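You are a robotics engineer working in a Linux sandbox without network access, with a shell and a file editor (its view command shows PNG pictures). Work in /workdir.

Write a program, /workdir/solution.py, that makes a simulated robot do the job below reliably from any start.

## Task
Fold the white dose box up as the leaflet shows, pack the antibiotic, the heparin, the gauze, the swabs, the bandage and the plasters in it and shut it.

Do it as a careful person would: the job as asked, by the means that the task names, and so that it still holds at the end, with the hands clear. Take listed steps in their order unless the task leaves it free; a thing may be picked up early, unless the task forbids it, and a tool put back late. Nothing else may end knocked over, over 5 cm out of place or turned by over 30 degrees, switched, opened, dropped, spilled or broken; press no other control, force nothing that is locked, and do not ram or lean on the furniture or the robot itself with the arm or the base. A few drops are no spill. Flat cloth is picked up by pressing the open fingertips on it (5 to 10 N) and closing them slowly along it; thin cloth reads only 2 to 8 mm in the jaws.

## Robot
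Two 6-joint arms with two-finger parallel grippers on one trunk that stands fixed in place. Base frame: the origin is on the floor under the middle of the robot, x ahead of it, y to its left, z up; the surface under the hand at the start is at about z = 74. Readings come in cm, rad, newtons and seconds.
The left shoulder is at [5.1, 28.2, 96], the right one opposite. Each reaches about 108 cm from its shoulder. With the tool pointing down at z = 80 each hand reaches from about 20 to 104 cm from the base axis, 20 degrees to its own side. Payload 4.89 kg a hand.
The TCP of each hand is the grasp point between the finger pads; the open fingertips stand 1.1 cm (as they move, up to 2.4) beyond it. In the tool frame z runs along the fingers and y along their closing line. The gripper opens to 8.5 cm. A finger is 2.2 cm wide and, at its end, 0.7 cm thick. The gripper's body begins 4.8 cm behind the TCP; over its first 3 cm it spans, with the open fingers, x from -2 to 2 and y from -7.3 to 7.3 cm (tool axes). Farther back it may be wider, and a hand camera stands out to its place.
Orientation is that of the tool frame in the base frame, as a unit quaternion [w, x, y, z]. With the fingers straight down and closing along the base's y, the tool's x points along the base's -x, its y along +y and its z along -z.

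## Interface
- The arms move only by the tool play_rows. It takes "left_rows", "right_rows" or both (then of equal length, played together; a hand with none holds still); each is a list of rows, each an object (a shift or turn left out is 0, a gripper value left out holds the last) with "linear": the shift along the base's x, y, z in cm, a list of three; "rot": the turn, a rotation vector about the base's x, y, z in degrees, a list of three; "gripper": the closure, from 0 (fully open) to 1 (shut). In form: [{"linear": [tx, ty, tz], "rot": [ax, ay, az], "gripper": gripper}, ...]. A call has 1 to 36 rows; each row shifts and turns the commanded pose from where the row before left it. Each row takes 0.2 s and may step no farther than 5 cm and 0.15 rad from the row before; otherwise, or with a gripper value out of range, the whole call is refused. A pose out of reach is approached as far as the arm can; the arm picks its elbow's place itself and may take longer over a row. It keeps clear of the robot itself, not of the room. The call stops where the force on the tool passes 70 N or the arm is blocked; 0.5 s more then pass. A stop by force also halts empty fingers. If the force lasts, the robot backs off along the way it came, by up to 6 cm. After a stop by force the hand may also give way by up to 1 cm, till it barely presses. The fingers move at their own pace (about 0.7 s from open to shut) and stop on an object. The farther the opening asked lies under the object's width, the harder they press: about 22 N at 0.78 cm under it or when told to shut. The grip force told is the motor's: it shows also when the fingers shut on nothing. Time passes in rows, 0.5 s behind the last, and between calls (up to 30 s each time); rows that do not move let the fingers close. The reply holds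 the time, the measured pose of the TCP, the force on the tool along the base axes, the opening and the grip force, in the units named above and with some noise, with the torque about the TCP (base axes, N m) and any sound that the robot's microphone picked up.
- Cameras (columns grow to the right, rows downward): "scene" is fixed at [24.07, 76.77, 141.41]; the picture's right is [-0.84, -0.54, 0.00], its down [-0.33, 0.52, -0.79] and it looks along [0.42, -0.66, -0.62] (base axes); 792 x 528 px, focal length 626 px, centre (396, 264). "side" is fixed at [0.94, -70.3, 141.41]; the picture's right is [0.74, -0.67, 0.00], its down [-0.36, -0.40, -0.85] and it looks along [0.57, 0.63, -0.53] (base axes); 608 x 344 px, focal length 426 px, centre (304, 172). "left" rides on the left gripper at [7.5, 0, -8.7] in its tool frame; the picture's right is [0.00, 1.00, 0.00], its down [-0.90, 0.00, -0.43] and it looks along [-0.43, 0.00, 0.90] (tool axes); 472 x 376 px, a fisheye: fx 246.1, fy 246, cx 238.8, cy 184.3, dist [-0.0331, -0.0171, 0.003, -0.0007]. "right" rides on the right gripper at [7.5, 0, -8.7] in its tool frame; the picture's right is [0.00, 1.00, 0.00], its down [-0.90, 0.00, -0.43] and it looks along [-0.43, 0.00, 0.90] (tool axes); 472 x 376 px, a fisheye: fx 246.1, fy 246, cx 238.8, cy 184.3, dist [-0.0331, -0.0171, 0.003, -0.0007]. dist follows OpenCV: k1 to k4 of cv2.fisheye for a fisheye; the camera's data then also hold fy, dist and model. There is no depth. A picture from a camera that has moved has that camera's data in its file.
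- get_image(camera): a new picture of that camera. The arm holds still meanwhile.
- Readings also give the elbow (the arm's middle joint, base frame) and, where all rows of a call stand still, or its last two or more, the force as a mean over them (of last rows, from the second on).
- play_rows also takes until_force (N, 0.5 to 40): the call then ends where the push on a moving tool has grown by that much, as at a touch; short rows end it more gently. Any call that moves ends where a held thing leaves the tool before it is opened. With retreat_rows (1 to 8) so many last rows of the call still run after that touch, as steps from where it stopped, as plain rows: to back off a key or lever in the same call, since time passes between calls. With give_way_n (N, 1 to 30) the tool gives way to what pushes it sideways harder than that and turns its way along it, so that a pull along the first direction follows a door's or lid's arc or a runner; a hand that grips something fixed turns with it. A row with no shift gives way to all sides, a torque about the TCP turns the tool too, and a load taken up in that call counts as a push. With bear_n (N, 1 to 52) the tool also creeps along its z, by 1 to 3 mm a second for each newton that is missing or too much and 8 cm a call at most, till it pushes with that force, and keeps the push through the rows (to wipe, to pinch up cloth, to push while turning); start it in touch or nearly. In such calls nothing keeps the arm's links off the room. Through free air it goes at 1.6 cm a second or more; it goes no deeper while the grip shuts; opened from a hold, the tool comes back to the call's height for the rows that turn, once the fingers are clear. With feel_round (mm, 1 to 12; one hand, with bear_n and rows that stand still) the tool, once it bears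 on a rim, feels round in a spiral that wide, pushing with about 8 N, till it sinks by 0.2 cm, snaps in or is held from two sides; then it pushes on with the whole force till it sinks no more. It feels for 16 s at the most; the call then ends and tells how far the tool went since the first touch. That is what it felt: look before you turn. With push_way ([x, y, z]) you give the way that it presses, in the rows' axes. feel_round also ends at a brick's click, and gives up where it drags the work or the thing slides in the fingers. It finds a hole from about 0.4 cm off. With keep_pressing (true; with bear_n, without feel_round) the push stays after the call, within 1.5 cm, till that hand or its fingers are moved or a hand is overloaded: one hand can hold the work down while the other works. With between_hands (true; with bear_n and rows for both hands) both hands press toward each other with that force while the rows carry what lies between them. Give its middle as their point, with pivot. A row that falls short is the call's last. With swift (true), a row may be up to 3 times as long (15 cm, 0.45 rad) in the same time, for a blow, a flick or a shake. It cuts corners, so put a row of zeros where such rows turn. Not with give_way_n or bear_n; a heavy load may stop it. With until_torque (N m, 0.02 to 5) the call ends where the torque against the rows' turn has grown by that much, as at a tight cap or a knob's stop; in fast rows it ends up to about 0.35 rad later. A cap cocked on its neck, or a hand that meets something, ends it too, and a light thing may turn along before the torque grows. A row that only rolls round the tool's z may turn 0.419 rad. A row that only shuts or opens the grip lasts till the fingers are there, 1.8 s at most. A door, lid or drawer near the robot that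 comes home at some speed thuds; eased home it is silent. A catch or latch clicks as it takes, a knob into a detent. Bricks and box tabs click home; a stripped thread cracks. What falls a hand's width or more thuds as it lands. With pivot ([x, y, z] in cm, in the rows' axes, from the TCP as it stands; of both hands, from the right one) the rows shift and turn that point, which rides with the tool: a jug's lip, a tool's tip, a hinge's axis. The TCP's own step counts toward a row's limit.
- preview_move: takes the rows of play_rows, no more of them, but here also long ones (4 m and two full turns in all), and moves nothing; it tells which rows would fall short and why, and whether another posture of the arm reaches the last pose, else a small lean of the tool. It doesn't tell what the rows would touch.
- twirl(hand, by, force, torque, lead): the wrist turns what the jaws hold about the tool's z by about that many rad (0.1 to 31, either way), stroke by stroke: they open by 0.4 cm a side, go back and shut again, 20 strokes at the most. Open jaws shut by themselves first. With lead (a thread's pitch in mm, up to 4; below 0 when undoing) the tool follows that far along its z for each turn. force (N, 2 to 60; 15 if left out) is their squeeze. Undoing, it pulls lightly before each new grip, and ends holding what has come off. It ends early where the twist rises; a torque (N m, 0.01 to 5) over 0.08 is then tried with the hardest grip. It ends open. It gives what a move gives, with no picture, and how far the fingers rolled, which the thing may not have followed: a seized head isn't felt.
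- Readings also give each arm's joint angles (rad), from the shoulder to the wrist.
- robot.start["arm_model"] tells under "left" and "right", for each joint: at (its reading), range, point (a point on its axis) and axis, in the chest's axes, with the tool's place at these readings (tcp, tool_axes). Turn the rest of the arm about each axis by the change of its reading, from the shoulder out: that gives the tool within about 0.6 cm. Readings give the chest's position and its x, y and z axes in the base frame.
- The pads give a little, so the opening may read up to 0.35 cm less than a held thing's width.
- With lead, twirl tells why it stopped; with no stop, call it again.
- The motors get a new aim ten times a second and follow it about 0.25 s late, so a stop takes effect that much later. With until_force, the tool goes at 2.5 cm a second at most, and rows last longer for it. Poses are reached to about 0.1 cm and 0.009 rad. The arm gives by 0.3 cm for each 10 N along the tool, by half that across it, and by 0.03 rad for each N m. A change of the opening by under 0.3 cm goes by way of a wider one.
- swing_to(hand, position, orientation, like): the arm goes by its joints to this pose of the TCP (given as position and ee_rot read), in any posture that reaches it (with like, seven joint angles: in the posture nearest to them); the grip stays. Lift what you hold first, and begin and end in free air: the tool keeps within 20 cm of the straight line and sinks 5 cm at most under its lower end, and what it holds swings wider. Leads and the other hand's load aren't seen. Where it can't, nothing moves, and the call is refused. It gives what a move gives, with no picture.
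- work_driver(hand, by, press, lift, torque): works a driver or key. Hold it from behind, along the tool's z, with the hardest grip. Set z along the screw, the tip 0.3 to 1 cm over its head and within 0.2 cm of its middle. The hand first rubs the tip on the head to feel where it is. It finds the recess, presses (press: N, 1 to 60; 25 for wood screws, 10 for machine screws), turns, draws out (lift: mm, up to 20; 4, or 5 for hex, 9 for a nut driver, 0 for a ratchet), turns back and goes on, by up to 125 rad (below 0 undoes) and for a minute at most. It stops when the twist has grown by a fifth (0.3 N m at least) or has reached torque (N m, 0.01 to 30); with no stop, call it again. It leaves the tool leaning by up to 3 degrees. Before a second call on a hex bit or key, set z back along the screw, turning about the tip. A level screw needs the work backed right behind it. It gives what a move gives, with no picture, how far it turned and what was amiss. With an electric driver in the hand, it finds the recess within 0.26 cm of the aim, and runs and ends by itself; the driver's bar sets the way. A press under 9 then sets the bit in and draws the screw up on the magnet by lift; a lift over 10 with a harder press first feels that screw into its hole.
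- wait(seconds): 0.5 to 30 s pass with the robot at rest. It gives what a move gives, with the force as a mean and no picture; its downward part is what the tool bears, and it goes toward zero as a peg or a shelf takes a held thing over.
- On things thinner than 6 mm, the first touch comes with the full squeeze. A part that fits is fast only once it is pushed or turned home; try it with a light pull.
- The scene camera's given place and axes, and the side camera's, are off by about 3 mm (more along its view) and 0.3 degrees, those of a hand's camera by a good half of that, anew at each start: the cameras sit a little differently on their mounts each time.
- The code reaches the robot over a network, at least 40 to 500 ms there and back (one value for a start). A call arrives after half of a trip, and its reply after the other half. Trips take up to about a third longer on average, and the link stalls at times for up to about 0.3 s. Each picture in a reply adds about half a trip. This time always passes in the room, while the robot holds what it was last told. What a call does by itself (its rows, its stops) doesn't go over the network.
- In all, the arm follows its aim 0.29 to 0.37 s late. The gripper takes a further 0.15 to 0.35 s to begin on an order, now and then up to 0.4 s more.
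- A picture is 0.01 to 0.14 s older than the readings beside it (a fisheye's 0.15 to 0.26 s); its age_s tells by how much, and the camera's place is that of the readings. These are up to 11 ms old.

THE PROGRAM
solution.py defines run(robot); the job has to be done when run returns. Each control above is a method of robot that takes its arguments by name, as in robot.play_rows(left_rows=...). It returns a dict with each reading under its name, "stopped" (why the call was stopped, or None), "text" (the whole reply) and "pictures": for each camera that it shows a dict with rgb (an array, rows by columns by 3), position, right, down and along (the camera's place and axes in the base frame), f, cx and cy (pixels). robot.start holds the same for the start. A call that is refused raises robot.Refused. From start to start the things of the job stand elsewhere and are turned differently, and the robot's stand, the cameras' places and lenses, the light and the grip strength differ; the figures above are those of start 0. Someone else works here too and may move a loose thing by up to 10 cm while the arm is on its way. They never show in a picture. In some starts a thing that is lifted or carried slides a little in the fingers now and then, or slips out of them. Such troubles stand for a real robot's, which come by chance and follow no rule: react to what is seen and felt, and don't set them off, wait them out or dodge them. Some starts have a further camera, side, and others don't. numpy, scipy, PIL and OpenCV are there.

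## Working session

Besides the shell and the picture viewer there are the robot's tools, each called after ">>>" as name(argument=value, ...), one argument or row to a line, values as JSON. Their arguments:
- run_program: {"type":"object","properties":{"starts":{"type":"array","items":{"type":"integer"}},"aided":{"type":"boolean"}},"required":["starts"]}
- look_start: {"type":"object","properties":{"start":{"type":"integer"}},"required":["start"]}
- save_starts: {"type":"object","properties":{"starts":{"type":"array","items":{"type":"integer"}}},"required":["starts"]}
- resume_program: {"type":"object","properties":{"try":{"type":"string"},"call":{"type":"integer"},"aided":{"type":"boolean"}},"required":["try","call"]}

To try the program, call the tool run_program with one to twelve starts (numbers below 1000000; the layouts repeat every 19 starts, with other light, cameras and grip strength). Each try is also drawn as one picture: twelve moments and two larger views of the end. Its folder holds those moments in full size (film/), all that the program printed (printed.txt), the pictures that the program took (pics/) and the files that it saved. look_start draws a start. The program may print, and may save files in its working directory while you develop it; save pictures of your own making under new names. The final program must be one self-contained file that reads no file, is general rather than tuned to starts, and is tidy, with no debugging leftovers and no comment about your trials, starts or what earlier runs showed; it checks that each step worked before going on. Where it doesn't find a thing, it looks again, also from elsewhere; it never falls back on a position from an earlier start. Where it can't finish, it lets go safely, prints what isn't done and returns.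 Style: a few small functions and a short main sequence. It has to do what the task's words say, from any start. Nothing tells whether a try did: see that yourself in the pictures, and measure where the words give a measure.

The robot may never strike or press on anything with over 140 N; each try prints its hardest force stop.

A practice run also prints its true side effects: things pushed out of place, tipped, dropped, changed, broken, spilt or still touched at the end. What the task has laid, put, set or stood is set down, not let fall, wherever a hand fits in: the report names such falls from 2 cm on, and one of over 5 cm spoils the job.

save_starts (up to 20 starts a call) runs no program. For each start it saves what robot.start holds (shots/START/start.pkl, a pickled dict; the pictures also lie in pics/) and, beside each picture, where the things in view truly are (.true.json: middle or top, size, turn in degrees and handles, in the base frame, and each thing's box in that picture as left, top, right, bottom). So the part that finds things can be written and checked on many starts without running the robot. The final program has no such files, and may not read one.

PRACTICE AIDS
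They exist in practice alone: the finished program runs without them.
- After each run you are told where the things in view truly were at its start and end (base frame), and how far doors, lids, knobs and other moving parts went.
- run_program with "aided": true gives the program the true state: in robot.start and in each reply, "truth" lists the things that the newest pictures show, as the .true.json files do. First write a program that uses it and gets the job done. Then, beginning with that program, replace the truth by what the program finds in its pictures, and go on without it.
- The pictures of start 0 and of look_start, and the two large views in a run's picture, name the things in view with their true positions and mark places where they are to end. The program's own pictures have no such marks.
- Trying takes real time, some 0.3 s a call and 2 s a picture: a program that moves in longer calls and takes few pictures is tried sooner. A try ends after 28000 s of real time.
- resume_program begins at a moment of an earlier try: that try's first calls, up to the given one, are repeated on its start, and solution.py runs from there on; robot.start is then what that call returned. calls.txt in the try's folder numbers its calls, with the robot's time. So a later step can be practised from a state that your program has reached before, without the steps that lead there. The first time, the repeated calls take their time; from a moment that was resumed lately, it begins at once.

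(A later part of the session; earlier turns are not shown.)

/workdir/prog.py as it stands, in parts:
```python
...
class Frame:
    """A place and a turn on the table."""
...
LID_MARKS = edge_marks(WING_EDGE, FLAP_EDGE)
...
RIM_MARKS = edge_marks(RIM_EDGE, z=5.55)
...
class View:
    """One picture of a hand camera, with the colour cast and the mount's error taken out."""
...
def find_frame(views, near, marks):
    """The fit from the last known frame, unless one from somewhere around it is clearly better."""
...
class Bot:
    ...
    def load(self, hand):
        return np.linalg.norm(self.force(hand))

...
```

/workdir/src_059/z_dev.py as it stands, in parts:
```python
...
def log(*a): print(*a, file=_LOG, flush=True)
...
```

```bash
cd /workdir && for s in 202 1212; do echo "=== $s"; awk '/== fold the sides/{p=1} /== fold the front wall/{p=0} p' runs/060_start$s/log.txt | grep -v 'locate:\|shows\|has_left\|rise' | cut -c1-200; done; grep -n '!!' runs/060_start202/log.txt | cut -c1-330
```

```text
=== 202
== fold the sides up #34 {'left': [0.073, 0.082, -0.056, -0.001, -0.001, 0.0], 'right': [0.061, 0.215, -0.041, -0.002, -0.0, 0.003]}
#35 49.7 park:475 l(-3.91 31.49 23.82) F(0.7 1.0 0.2) o0.01 | err(-0.01 0.14 -0.0)  
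#36 53.6 pin:500 r(0.27 -1.09 6.97) F(-0.8 0.3 0.2) o0.00 | err(-0.01 0.14 -0.0)  
#37 56.9 pin:501 r(-0.07 -1.00 1.02) F(-0.3 -0.1 -0.1) o0.00 | err(-0.01 0.14 -0.0)  
#38 59.4 pin:502.hold_down50 r(-0.01 -0.98 0.40) F(-13.1 -3.6 49.3) o0.00 | err(-0.01 0.14 -0.0)  
#41 66.3 pry:885 l(18.57 1.48 0.68) F(-0.6 -0.4 0.0) o0.01 | err(0.14 -0.03 -0.0)  
#42 68.1 pry:886.bear5 l(18.61 1.47 0.02) F(-1.9 -0.3 6.6) o0.01 | err(0.14 -0.03 -0.0)  
#43 70.8 pry:890.bear16 l(17.42 1.49 0.03) F(14.6 -0.5 4.2) o0.01 | err(0.14 -0.03 -0.0)  
#44 75.3 pry:893 l(15.78 1.57 3.97) F(13.1 -0.5 5.9) o0.01 | err(0.14 -0.03 -0.0) ls48 
#45 78.8 crease:916 l(8.96 0.40 2.87) F(12.4 -1.0 6.2) o0.01 | err(0.14 -0.03 -0.0) ls141 lfe-12 lbe-12 
#46 84.6 crease:917.wait l(8.85 0.43 2.76) F(9.5 1.0 5.0) o0.01 r(-0.11 -0.79 0.39) F(-10.9 -1.3 49.6) o0.00 | err(0.14 -0.04 -0.1) ls144 lfe-21 lbe-21 
#47 86.7 crease:918 l(14.36 0.82 8.88) F(-0.4 0.7 -0.2) o0.01 | err(0.14 -0.04 -0.1) ls84 lfe-7 lbe-7 
#48 90.4 crease:921.look l(0.01 2.65 19.03) F(0.7 0.3 -0.1) o0.01 | err(0.14 -0.04 -0.2) ls84 lbe-7 lfe-7 
#52 97.5 pry:885 l(-18.33 1.54 0.56) F(0.5 0.5 -0.1) o0.01 | err(0.13 -0.04 -0.1) ls84 lbe-7 
#53 99.3 pry:886.bear5 l(-18.37 1.58 0.01) F(-3.8 2.2 8.5) o0.01 | err(0.03 -0.04 -0.2) ls84 lbe-7 
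#54 102.0 pry:890.bear16 l(-17.61 1.46 0.02) F(-13.8 -0.8 11.2) o0.01 | err(0.03 -0.04 -0.2) ls84 lbe-7 
#55 106.4 pry:893 l(-15.97 1.60 3.66) F(-15.1 1.5 6.3) o0.01 | err(-0.17 -0.14 0.3) rs44 ls84 lbe-7 
#56 109.9 crease:916 l(-8.82 0.48 2.95) F(-9.5 0.7 7.2) o0.01 | err(-0.17 -0.14 0.4) rs141 rfe-11 ls84 rbe-11 lbe-7 
#57 115.6 crease:917.wait l(-8.77 0.49 2.90) F(-6.4 0.0 5.7) o0.01 r(0.24 -0.74 0.40) F(-0.5 -1.5 49.5) o0.00 | err(-0.17 -0.14 0.4) rs142 rfe-17 ls84 rbe-17 lbe-7 
#58 117.8 crease:918 l(-14.48 1.06 9.38) F(0.9 -0.2 -0.6) o0.01 | err(-0.17 -0.14 0.4) rs83 ls84 rfe-4 rbe-4 lbe-7 
#59 121.5 crease:921.look l(0.00 2.36 18.77) F(0.2 -0.6 -0.5) o0.01 | err(-0.17 -0.14 0.4) ls84 rs83 rbe-4 lbe-7 rfe-4 
== fold the front ears in #62 
#64 129.7 park:475 l(-3.94 31.98 24.55) F(-0.3 1.1 -0.5) o0.01 | err(0.14 -0.11 0.1) ls84 rs83 rbe-4 lbe-7 rfe-4 
#67 134.3 pin:500 r(0.14 -5.21 7.15) F(-0.0 0.9 0.0) o0.00 | err(0.24 -0.01 -0.1) lbe-7 ls84 rbe-4 rs83 lfe-7 
#68 137.6 pin:501 r(0.16 -4.87 1.02) F(0.3 -0.2 -0.8) o0.00 | err(0.24 -0.01 -0.1) ls84 lbe-7 rs83 rbe-4 lfe-7 
#69 140.0 pin:502.hold_down45 r(0.17 -4.87 0.39) F(-12.3 -1.7 45.1) o0.00 | err(0.14 -0.01 0.0) ls84 lbe-7 rbe-4 rs83 
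#72 149.8 fold_ear:952 l(-10.87 6.40 2.96) F(-0.3 1.1 0.2) o5.08 | err(0.07 -0.16 0.3) rfe142 rs82 ls84 lbe-7 rbe-4 
#73 152.9 fold_ear:953 l(-10.39 5.47 2.95) F(-1.7 0.9 0.0) o1.82 | err(-0.03 -0.16 0.2) rfe163 rs90 ls84 lbe-7 rbe-4 
#75 157.2 fold_ears:963.look l(0.13 13.81 18.99) F(0.6 -0.4 -0.4) o0.00 | err(-0.03 -0.16 0.3) ls84 lbe-7 rbe-4 rs83 rfe89 
#79 167.5 fold_ear:952 l(10.25 9.93 3.07) F(-1.3 0.1 0.2) o5.14 | err(0.12 0.03 -0.1) lfe7 ls84 lbe-7 rbe-4 rs83 !! stopped in row 27 (right hand): the force on the tool passed its limit at 70 N (the 
#80 171.5 fold_ear:953 l(10.23 5.64 3.08) F(0.9 0.1 -1.1) o1.96 | err(0.02 -0.07 -0.1) lfe7 ls91 lbe-7 rbe-4 rs83 
#82 175.2 fold_ears:963.look l(-0.08 13.86 18.92) F(0.6 0.6 0.1) o0.03 | err(0.02 -0.07 -0.2) ls84 lbe-7 rbe-4 rs83 rfe89 
#86 186.1 fold_ear:952 l(11.16 6.51 2.98) F(0.9 -0.8 -0.5) o5.01 | err(0.06 -0.00 -0.3) lfe144 ls81 lbe-7 rbe-4 rs83 
#87 189.8 fold_ear:953 l(10.37 5.52 3.04) F(0.1 -0.4 0.3) o1.83 | err(0.06 -0.00 -0.2) lfe162 ls88 lbe-7 rbe-4 rs83 
#89 193.4 fold_ears:963.look l(0.02 13.63 18.74) F(1.0 0.3 0.7) o0.00 | err(0.06 -0.00 -0.1) ls84 lbe-7 rbe-4 rs83 lfe90 rfe89 
=== 1212
== fold the sides up #47 {'left': [-0.023, 0.08, 0.058, -0.002, -0.002, 0.0], 'right': [0.129, 0.312, -0.343, -0.002, 0.002, 0.004]}
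#48 63.9 park:475 l(-3.92 31.87 23.92) F(0.8 0.2 -0.5) o0.00 | err(-0.04 0.03 0.1)  
#49 67.7 pin:500 r(0.10 -0.84 7.25) F(0.1 0.3 -0.3) o0.01 | err(-0.04 0.03 0.1)  
#50 70.8 pin:501 r(0.13 -0.97 1.10) F(-0.4 0.1 0.2) o0.01 | err(-0.04 0.03 0.1)  
#51 73.1 pin:502.hold_down50 r(0.11 -0.94 0.40) F(-12.8 -3.2 49.7) o0.01 | err(-0.04 0.03 0.1)  
#54 79.2 pry:885 l(18.23 1.67 0.42) F(-0.2 -0.3 -0.3) o0.00 | err(0.04 0.01 -0.1)  
#55 80.8 pry:886.bear5 l(18.24 1.67 0.00) F(2.0 0.8 5.5) o0.00 | err(0.04 0.01 -0.1)  
#56 83.3 pry:890.bear16 l(17.53 1.68 0.03) F(13.1 -1.9 1.5) o0.00 | err(0.04 0.01 -0.1)  
#57 87.5 pry:893 l(15.74 1.76 4.08) F(13.1 -2.0 8.1) o0.00 | err(0.04 0.01 -0.1) ls49 
#58 90.8 crease:916 l(9.06 0.42 2.90) F(10.2 0.9 8.3) o0.00 | err(0.04 0.01 -0.0) ls141 lfe-12 lbe-12 
#59 96.4 crease:917.wait l(8.98 0.45 2.76) F(7.4 2.4 5.5) o0.00 r(0.08 -0.91 0.39) F(-9.1 -1.3 49.3) o0.01 | err(0.04 0.01 -0.0) ls144 lfe-20 lbe-20 
#60 98.3 crease:918 l(14.41 1.10 8.87) F(-0.6 0.1 0.0) o0.00 | err(0.04 0.01 -0.1) ls83 lfe-7 lbe-7 
#61 101.7 crease:921.look l(0.12 2.40 18.84) F(0.4 -0.6 0.1) o0.00 | err(0.04 0.01 -0.0) ls83 lbe-7 lfe-7 
#65 108.1 pry:885 l(-18.55 1.62 0.41) F(-0.4 0.1 0.0) o0.00 | err(-0.02 -0.12 -0.1) ls83 lbe-7 
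#66 109.7 pry:886.bear5 l(-18.50 1.65 0.03) F(-2.8 2.2 5.6) o0.00 | err(-0.02 -0.12 -0.1) ls83 lbe-7 
#67 112.2 pry:890.bear16 l(-17.51 1.61 0.03) F(-15.7 -0.9 10.5) o0.00 | err(-0.02 -0.12 0.0) ls83 lbe-7 
#68 116.4 pry:893 l(-15.81 1.69 3.77) F(-13.3 0.4 6.4) o0.00 | err(-0.22 -0.12 0.2) rs45 ls83 lbe-7 
#69 119.7 crease:916 l(-8.76 0.38 3.10) F(-5.7 1.6 7.1) o0.00 | err(-0.32 -0.02 0.1) rs139 rfe-7 ls83 rbe-7 lbe-7 
#70 125.2 crease:917.wait l(-8.71 0.38 3.05) F(-4.1 2.0 6.6) o0.00 r(0.47 -0.94 0.39) F(1.0 0.4 48.3) o0.01 | err(-0.32 -0.02 0.0) rs140 rfe-11 ls83 rbe-11 lbe-7 
#71 127.1 crease:918 l(-14.42 1.01 9.19) F(0.7 0.1 -0.7) o0.00 | err(-0.32 -0.02 0.0) rs81 ls83 lbe-7 
#72 130.6 crease:921.look l(-0.01 2.37 18.96) F(-0.1 0.0 -0.1) o0.00 | err(-0.32 -0.02 0.1) ls83 rs81 lbe-7 lfe-7 
== fold the front ears in #75 
#77 137.7 park:475 l(-4.05 32.01 24.07) F(-0.0 -0.2 0.4) o0.00 | err(0.08 -0.07 0.0) ls83 rs81 lbe-7 lfe-7 
#80 141.7 pin:500 r(-0.02 -5.06 7.05) F(-0.2 -0.7 -1.0) o0.01 | err(0.38 -0.08 -0.2) lbe-7 ls83 rs81 lfe-7 
#81 144.7 pin:501 r(0.04 -5.02 1.07) F(-0.8 -0.1 0.4) o0.01 | err(0.38 -0.08 -0.2) lbe-7 ls83 rs81 lfe-7 
#82 147.0 pin:502.hold_down45 r(0.07 -5.00 0.39) F(-9.3 -0.7 43.9) o0.01 | err(0.38 -0.08 -0.2) lbe-7 ls83 rs81 
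#85 156.2 fold_ear:952 l(-11.10 6.50 2.97) F(0.2 1.4 -0.2) o5.07 | err(-0.01 -0.09 0.1) rfe142 rs80 lbe-7 ls83 
#86 159.1 fold_ear:953 l(-10.35 5.52 3.03) F(-1.3 0.9 -0.3) o1.92 | err(-0.01 -0.09 0.1) rfe162 rs90 lbe-7 ls83 
#88 162.2 fold_ears:963.look l(-0.28 13.76 18.82) F(0.1 0.2 0.3) o0.03 | err(-0.01 -0.09 0.1) lbe-7 ls83 rs81 rfe88 
#92 172.3 fold_ear:952 l(11.32 6.47 3.21) F(0.1 -0.2 0.2) o5.02 | err(0.04 -0.09 -0.1) lfe145 ls81 lbe-7 rs81 wt1 
#93 175.8 fold_ear:953 l(10.28 5.58 2.84) F(1.3 -1.4 0.8) o1.80 | err(0.04 -0.09 -0.1) lfe163 ls91 lbe-7 rs81 wt1 
#95 179.5 fold_ears:963.look l(-0.21 13.81 19.08) F(-0.4 0.3 0.4) o0.00 | err(0.04 -0.09 -0.1) lbe-7 ls84 rs81 lfe89 rfe88 
65:#79 167.5 fold_ear:952 l(10.25 9.93 3.07) F(-1.3 0.1 0.2) o5.14 | err(0.12 0.03 -0.1) lfe7 ls84 lbe-7 rbe-4 rs83 !! stopped in row 27 (right hand): the force on the tool passed its limit at 70 N (the readings are from after the stop); the commanded pose is now the measured one
```

```bash
cd /workdir && sed -n '/fold the back ears/,$p' runs/060_start707/log.txt | cut -c1-220; grep '== fold the sides' runs/060_start707/log.txt
```

```text
== fold the back ears in #153 
#154 372.4 locate:482.look l(2.51 0.25 19.01) F(0.5 0.3 0.4) o0.01 | err(-0.03 0.08 -0.1) wt78 iw100 ls89 fw90 lfe90 lbe-6 
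   fit #155 locate:483 (70.4 6.9 -1.5) q0.83 err(-0.04 -0.07 -0.0) wt78 iw100 ls89 fw90 lfe90 lbe-6
#156 377.2 pin:500 l(0.12 2.00 6.93) F(0.2 0.0 -0.1) o0.01 | err(-0.04 -0.07 -0.0) wt78 iw100 fw90 lfe90 rfe90 ls89 rs89 
#157 380.6 pin:501 l(0.00 1.96 1.14) F(0.1 0.2 0.5) o0.01 | err(-0.04 -0.07 -0.0) iw100 fw90 wt78 rfe90 lfe90 rs89 ls89 
#158 383.2 pin:502.hold_down45 l(0.04 1.96 0.84) F(-13.7 0.1 44.7) o0.01 | err(-0.04 -0.07 0.1) iw101 fw90 wt78 rfe90 lfe90 rs89 ls89 
#159 385.1 locate:482.look r(2.42 -24.01 18.88) F(0.6 -0.4 0.0) o0.00 | err(-0.04 -0.07 0.1) iw101 fw90 wt78 rfe90 lfe90 rs89 ls89 
   fit #160 locate:483 (70.4 7.2 -1.6) q0.72 err(0.01 0.20 0.0) iw101 fw90 wt78 rfe90 lfe90 rs89 ls89
#161 392.6 fold_ear:952 r(-11.00 -6.63 2.96) F(0.3 -0.8 -0.5) o5.00 | err(-0.09 0.20 -0.2) rbe147 iw101 fw90 wt78 rs89 rfe90 lfe90 ls89 
#162 395.9 fold_ear:953 r(-10.38 -5.54 3.09) F(-0.6 0.1 -0.7) o1.94 | err(-0.09 0.20 -0.2) rbe163 iw101 fw90 rs89 wt78 rfe90 lfe90 ls89 
#163 397.5 fold_ear:955.rise r(-10.59 -5.49 10.97) F(-0.5 -0.1 0.0) o1.94 | err(-0.09 0.20 -0.1) iw101 fw90 wt78 rfe90 lfe90 rbe91 rs89 ls89 
#164 399.7 fold_ears:963.look r(0.18 -13.95 18.72) F(0.2 -0.3 -1.0) o0.00 | err(-0.09 0.20 -0.1) iw101 fw90 wt78 rfe90 lfe90 rs89 ls89 rbe90 
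   shows #165 fold_ears:963 True iw101 fw90 wt78 rfe90 lfe90 rs89 ls89 rbe90
#166 404.2 locate:482.look r(2.47 -23.77 19.12) F(-0.4 0.4 -0.1) o0.00 | err(-0.09 0.20 -0.1) iw101 fw90 wt78 rfe90 lfe90 rs89 ls89 rbe90 
   fit #167 locate:483 (70.5 7.2 -1.6) q0.73 err(0.02 0.22 -0.1) iw101 fw90 wt78 rfe90 lfe90 rs89 ls89 rbe90
#168 411.7 fold_ear:952 r(11.19 -6.49 3.11) F(-0.7 -0.6 -1.0) o5.05 | err(-0.08 0.22 -0.1) lbe149 iw101 fw90 wt78 ls89 rfe90 lfe90 rs89 
#169 415.0 fold_ear:953 r(10.47 -5.61 2.97) F(2.5 -2.4 0.0) o1.92 g1 | err(-0.08 0.22 -0.1) lbe162 iw101 fw90 ls89 wt78 rfe90 lfe90 rs89 
#170 416.7 fold_ear:955.rise r(10.28 -5.55 10.91) F(0.1 0.4 -0.2) o1.88 | err(-0.08 0.22 -0.1) iw101 fw90 wt78 lfe90 rfe90 lbe91 ls91 rs89 
#171 418.9 fold_ears:963.look r(-0.10 -13.80 18.91) F(0.0 -0.1 -0.1) o0.00 | err(-0.08 0.22 -0.1) iw101 fw90 wt78 lfe90 rfe90 ls91 rs89 lbe90 
   shows #172 fold_ears:963 True iw101 fw90 wt78 lfe90 rfe90 ls91 rs89 lbe90
#173 423.5 locate:482.look r(2.68 -24.01 18.97) F(-0.3 0.1 -0.5) o0.00 | err(-0.08 0.22 -0.0) iw101 fw90 wt78 lfe90 rfe90 ls91 rs89 lbe90 
   fit #174 locate:483 (70.5 7.2 -1.6) q0.72 err(-0.07 0.19 -0.0) iw101 fw90 wt78 lfe90 rfe90 ls91 rs89 lbe90
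== fold the back wall up #174 
#175 427.9 lift_lid:1110 r(-0.18 -40.13 18.05) F(0.0 -1.3 0.4) o0.00 | err(-0.07 0.19 -0.0) iw101 fw90 wt78 lfe90 rfe90 ls91 rs89 lbe90 
#176 430.3 pry:885 r(-0.65 -40.92 0.44) F(-0.1 -0.2 -0.2) o0.00 | err(-0.07 0.19 -0.0) iw101 fw90 wt78 lfe90 rfe90 ls91 rs89 
#177 432.4 pry:886.bear5 r(-0.58 -40.93 0.01) F(-1.6 -1.4 6.8) o0.00 | err(-0.07 0.19 -0.0) iw101 fw90 wt78 lfe90 rfe90 ls91 rs89 
#178 437.8 pry:890.bear10 r(-0.55 -39.07 0.03) F(-1.9 -7.0 4.9) o0.00 | err(-0.07 0.19 -0.0) iw101 fw90 wt78 lfe90 rfe90 ls91 rs89 
#179 442.5 pry:893 r(-0.59 -38.64 4.21) F(2.2 -10.8 0.4) o0.00 | err(-0.17 0.09 -0.1) iw101 fw90 wt78 lfe90 rfe90 ls91 rs89 
#180 444.1 lift_lid:1114 r(0.03 -38.35 3.92) F(-1.2 -3.9 -0.2) o0.00 | err(-0.17 0.09 -0.4) iw101 fw90 wt78 lfe90 rfe90 ls91 rs89 
#181 445.6 lift_lid:1114 r(0.05 -37.73 3.50) F(-0.3 -0.4 -0.7) o0.00 | err(-0.17 0.09 -0.4) iw101 fw90 wt78 lfe90 rfe90 ls91 rs89 
#182 447.0 lift_lid:1114 r(-0.08 -36.71 3.42) F(-0.5 0.5 -0.3) o0.00 | err(-0.17 0.09 -0.4) iw101 fw90 wt78 lfe90 rfe90 ls91 rs89 
#183 455.3 lift_lid:1116 r(0.02 -15.44 15.95) F(-0.2 -0.6 -0.4) o0.00 | err(-0.17 0.09 -0.5) lid10 iw101 fw90 wt78 lf1 lfe90 rfe90 ls91 
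#184 457.8 lift_lid:1116 r(-0.01 -10.00 16.73) F(0.6 -1.2 -0.7) o0.00 | err(-0.17 0.09 -0.5) lid10 iw101 fw90 wt78 lf1 lfe90 rfe90 ls91 
#185 460.7 raise_back_wall:1123.wait l(0.18 1.80 0.84) F(-2.3 1.5 42.8) o0.01 r(-0.00 -10.02 16.72) F(-0.5 -0.6 0.3) o0.00 | err(-0.17 0.09 -0.5) lid10 iw101 fw90 wt78 lf1 lfe90 rfe90 ls91 
#186 466.2 raise_back_wall:1124 r(0.00 -44.01 20.12) F(0.0 -0.1 -0.8) o0.00 | err(-0.27 0.09 -0.6) iw101 fw90 wt78 lfe90 rfe90 ls91 rs89 lbe90 
#187 468.8 raise_back_wall:1126.look r(0.14 -35.87 19.00) F(-0.3 0.2 0.2) o0.00 | err(-0.27 0.09 -0.4) iw101 fw90 wt78 lf1 lfe90 rfe90 ls91 rs89 
   shows #188 raise_back_wall:1126 True iw101 fw90 wt78 lf1 lfe90 rfe90 ls91 rs89
#189 475.7 raise_back_wall:1131 r(-0.10 -23.82 0.52) F(-0.0 0.2 -0.4) o0.00 | err(-0.27 0.09 -0.5) lid-3 iw101 fw90 wt78 lfe90 rfe90 ls91 rs89 
#190 478.8 raise_back_wall:1133.bear5 r(-0.08 -23.86 0.26) F(-0.7 -1.9 3.4) o0.00 | err(-0.27 0.09 -0.5) iw101 fw90 wt78 lfe90 rfe90 ls91 rs89 
#191 482.7 raise_back_wall:1134.wait l(0.20 1.78 0.85) F(-1.3 1.5 44.9) o0.01 r(-0.08 -23.85 0.26) F(-0.7 -1.7 4.0) o0.00 | err(-0.27 0.09 -0.5) iw101 fw90 wt78 lfe90 rfe90 ls91 rs89 
#192 484.6 raise_back_wall:1135.rise r(-0.07 -23.90 11.66) F(-0.2 0.3 -0.8) o0.00 | err(-0.27 0.09 -0.5) iw101 fw90 wt78 lfe90 rfe90 ls91 rs89 
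END {'antibiotic': ([94.3, 38.4, 75.1], 0), 'heparin': ([57.8, 39.6, 75.0], 0), 'gauze': ([79.2, 48.3, 75.0], 0), 'swabs': ([64.0, -41.0, 75.1], 0), 'bandage': ([52.5, -35.7, 75.2], 0), 'plasters': ([78.6, -41.7, 74.9], 
== fold the sides up #65 {'left': [-0.042, 0.028, -0.248, 0.0, -0.001, 0.001], 'right': [0.06, 0.187, 0.148, -0.001, -0.0, 0.001]}
```

```bash
cd /workdir && python3 - <<'P'
import glob,re
for f in sorted(glob.glob('runs/0[56]*_start*/log.txt')):
    L=open(f).read().split('\n')
    out=[]
    for k,l in enumerate(L):
        if re.search(r'fold_ear:\d+ ',l) and re.search(r' o[45]\.',l):
            m=re.search(r'[lr]\((\S+) (\S+) (\S+)\) F',l); u,v=float(m[1]),float(m[2])
            side='l' if u>0 else 'r'; end='f' if v>0 else 'b'
            def a(l,n):
                m=re.search(r'\b'+n+r'(-?\d+)',l); return m[1] if m else '?'
            def e(l): return [float(x) for x in re.search(r'err\((\S+) (\S+) (\S+)\)',l).groups()] if 'err(' in l else [0,0,0]
            d=[x-y for x,y in zip(e(l),e(L[k-1]))]
            out.append(f"{side}{end} s{a(L[k-1],side+'s')} e{a(L[k-1],side+end+'e')}>{a(l,side+end+'e')} d({d[0]:.1f} {d[1]:.1f} {d[2]:.1f}){'!!' if '!!' in l else ''}")
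    if out: print(f.split('/')[1].ljust(14),' | '.join(out))
P
grep -l "70 N" runs/0[456]*/log.txt | while read f; do echo $f; grep "70 N" $f | cut -c1-140; done
```

```text
051_start10    rf s81 e?>139 d(0.0 0.0 -0.0) | lf s83 e?>143 d(0.0 0.0 0.1) | rb s89 e?>147 d(0.0 0.0 0.2) | lb s89 e?>149 d(0.0 0.0 0.1)
051_start11    rf s81 e?>140 d(-0.1 -0.1 -0.1) | lf s83 e?>143 d(0.0 0.0 0.2) | rb s89 e?>148 d(0.0 0.0 0.0) | lb s89 e?>148 d(0.0 0.0 0.1)
051_start12    rf s81 e?>142 d(0.0 0.0 0.0) | lf s83 e?>144 d(0.0 0.0 -0.2) | rb s89 e?>149 d(-0.1 0.0 -0.2) | lb s89 e?>148 d(-0.1 0.0 -0.2)
051_start13    rf s81 e?>143 d(0.0 0.0 0.0) | lf s83 e?>146 d(0.0 0.0 0.0) | rb s89 e?>147 d(0.0 0.0 0.1) | lb s89 e?>149 d(0.0 0.0 0.1)
051_start8     rf s81 e?>143 d(-0.1 -0.1 0.1) | lf s84 e?>144 d(0.0 0.0 0.0) | rb s89 e?>148 d(0.0 0.0 0.0) | lb s89 e?>148 d(0.0 0.0 0.1)
051_start9     rf s81 e?>141 d(-0.1 0.0 0.1) | lf s84 e?>143 d(0.0 0.0 0.0) | rb s89 e?>147 d(-0.1 0.0 -0.1) | lb s89 e?>147 d(0.0 0.0 0.0)
057_start0     rf s81 e?>142 d(-0.1 -0.0 -0.1) | lf s83 e?>144 d(0.0 0.0 0.0) | rb s89 e?>148 d(0.0 0.0 0.1) | lb s89 e?>148 d(-0.1 0.0 -0.1)
057_start14    rf s82 e?>142 d(-0.1 0.0 -0.2) | lf s83 e?>144 d(0.0 0.0 0.1) | rb s89 e?>147 d(0.0 0.0 0.2) | lb s89 e?>148 d(0.0 0.0 0.0)
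057_start15    rf s82 e?>144 d(0.0 0.0 -0.1) | lf s83 e?>143 d(0.0 0.0 0.0) | rb s89 e?>146 d(0.0 0.0 0.1) | lb s89 e?>148 d(0.0 0.0 0.0)
057_start17    rf s83 e?>139 d(0.0 0.0 0.1) | lf s83 e?>143 d(0.0 0.0 0.0) | rb s89 e?>148 d(-0.1 0.0 -0.2) | lb s89 e?>148 d(0.0 0.0 0.0)
057_start18    rf s81 e?>142 d(0.0 0.0 0.1) | lf s84 e?>142 d(0.0 0.0 0.0) | rb s89 e?>148 d(-0.1 0.0 -0.2) | lb s89 e?>153 d(0.0 0.0 0.0)
057_start8     rf s79 e?>142 d(-0.1 -0.0 0.0) | lf s84 e?>143 d(0.0 0.0 0.0) | rb s89 e?>148 d(0.0 0.0 0.0) | lb s89 e?>148 d(0.0 0.0 0.0)
058_start1     rf s82 e?>141 d(-0.1 0.0 -0.1) | lf s84 e?>144 d(0.0 0.0 0.1) | rb s89 e?>147 d(0.0 0.0 0.0) | lb s89 e?>151 d(0.0 0.0 0.2)
058_start16    rf s82 e?>141 d(-0.1 0.0 0.1) | lf s84 e?>144 d(0.0 0.0 0.1) | rb s89 e?>147 d(-0.0 0.0 0.3) | lb s89 e?>150 d(0.0 0.0 0.1)
058_start2     rf s81 e?>142 d(0.0 0.0 0.1) | lf s83 e?>141 d(0.0 0.0 -0.2) | rb s89 e?>147 d(-0.1 0.0 0.0) | lb s89 e?>147 d(0.0 0.0 0.0)
058_start3     rf s80 e?>140 d(0.0 0.0 0.0) | lf s83 e?>144 d(-0.1 0.0 0.0) | rb s89 e?>148 d(0.0 0.0 0.1) | lb s89 e?>146 d(0.0 0.0 0.1)
058_start5     rf s81 e?>142 d(0.0 0.0 0.1) | lf s83 e?>142 d(-0.1 0.0 0.0) | rb s89 e?>147 d(0.0 0.0 0.0) | lb s89 e?>149 d(0.0 0.0 0.0)
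058_start6     rf s80 e?>142 d(-0.1 0.0 -0.1) | lf s84 e?>142 d(0.0 0.0 0.0) | rb s89 e?>148 d(0.0 0.0 -0.1) | lb s89 e?>147 d(0.0 0.0 0.0)
060_start1212  rf s81 e?>142 d(-0.1 0.0 0.0) | lf s83 e?>145 d(0.0 0.0 -0.2)
060_start202   rf s83 e?>142 d(-0.1 0.0 0.3) | lf s84 e?>7 d(0.0 0.1 -0.2)!! | lf s84 e?>144 d(0.0 0.0 -0.2)
060_start707   rf s81 e?>141 d(-0.1 0.0 -0.1) | lf s84 e?>144 d(0.0 0.0 0.1) | rb s89 e?>147 d(-0.1 0.0 -0.2) | lb s89 e?>149 d(-0.1 0.0 0.0)
runs/060_start202/log.txt
#79 167.5 fold_ear:952 l(10.25 9.93 3.07) F(-1.3 0.1 0.2) o5.14 | err(0.12 0.03 -0.1) lfe7 ls84 lbe-7 rbe-4 rs83 !! stopped in row 27 (right
```

```bash
cd /workdir && cat runs/059_start707/pics/204_right.json; cat > off.py <<'P'
import json,glob,sys
from PIL import Image
from prog import *
def pic(run,name):
    d=json.load(open(f'runs/{run}/pics/{name}.json')); d['rgb']=np.array(Image.open(f'runs/{run}/pics/{name}.png').convert('RGB')); return d
def names(run): return sorted(f.split('/')[-1][:-4] for f in glob.glob(f'runs/{run}/pics/*.png') if 'left' in f.split('/')[-1] or 'right' in f.split('/')[-1])
P
python3 - <<'P'
from off import *
run='059_start707'
mount={'left': np.array([-0.042, 0.028, -0.248, 0.0, -0.001, 0.001]), 'right': np.array([0.06, 0.187, 0.148, -0.001, -0.0, 0.001])}
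box=Frame(70.9,12.5,-2)
for n in names(run):
    k=int(n[:3])
    if k<170: continue
    h=n[4:]; p=pic(run,n); v=View(h,p,None,mount[h])
    F,q=find_frame([v],box,LID_MARKS if h=='right' else RIM_MARKS)
    print(n,np.round(p['position'],1),'%.2f %.2f %.1f q%.2f'%(F.x,F.y,F.yaw,q))
P
```

```text
{"position": [69.98, -14.08, 103.79], "right": [-0.9998, 0.0194, 0.0022], "down": [0.0185, 0.9017, 0.4319], "along": [0.0065, 0.4319, -0.9019], "f": 246.1, "cx": 238.8, "cy": 184.3, "fy": 246.0, "dist": [-0.0331, -0.0171, 0.003, -0.0007], "model": "fisheye", "age_s": 0.229}179_right [ 64.4 -17.4 103.8] 70.18 7.06 -1.3 q0.73
193_left [ 65.2   7.3 104.2] 70.21 7.03 -1.2 q0.83
198_right [ 64.7 -16.8 104. ] 70.19 7.30 -1.3 q0.73
204_right [ 70.  -14.1 103.8] 70.26 7.21 -1.1 q0.56
206_right [ 64.6 -16.4 104.1] 70.22 7.32 -1.1 q0.73
213_right [ 70.3 -14.1 103.9] 70.24 7.26 -1.2 q0.55
215_right [ 64.5 -16.5 104. ] 70.34 7.33 -1.5 q0.73
231_right [ 69.1 -36.1 104. ] 70.47 7.88 -1.5 q0.97
233_right [ 64.6 -16.4 104. ] 70.39 7.87 -1.5 q0.72
248_right [ 69.1 -35.6 104. ] 70.65 8.49 -1.8 q0.97
251_right [ 64.8 -16.  103.8] 70.43 8.47 -1.6 q0.71
266_right [ 69.2 -34.9 103.8] 70.69 9.90 -1.8 q0.95
268_right [ 64.8 -15.4 103.9] 70.62 9.91 -1.8 q0.72
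283_right [ 69.3 -33.6 103.7] 70.90 11.73 -2.0 q0.93
286_right [ 64.9 -13.8 104.1] 70.79 11.74 -2.0 q0.72
301_right [ 69.4 -31.7 104. ] 70.99 12.64 -2.1 q0.95
303_right [ 64.9 -12.  103.9] 70.86 12.70 -2.0 q0.73
```

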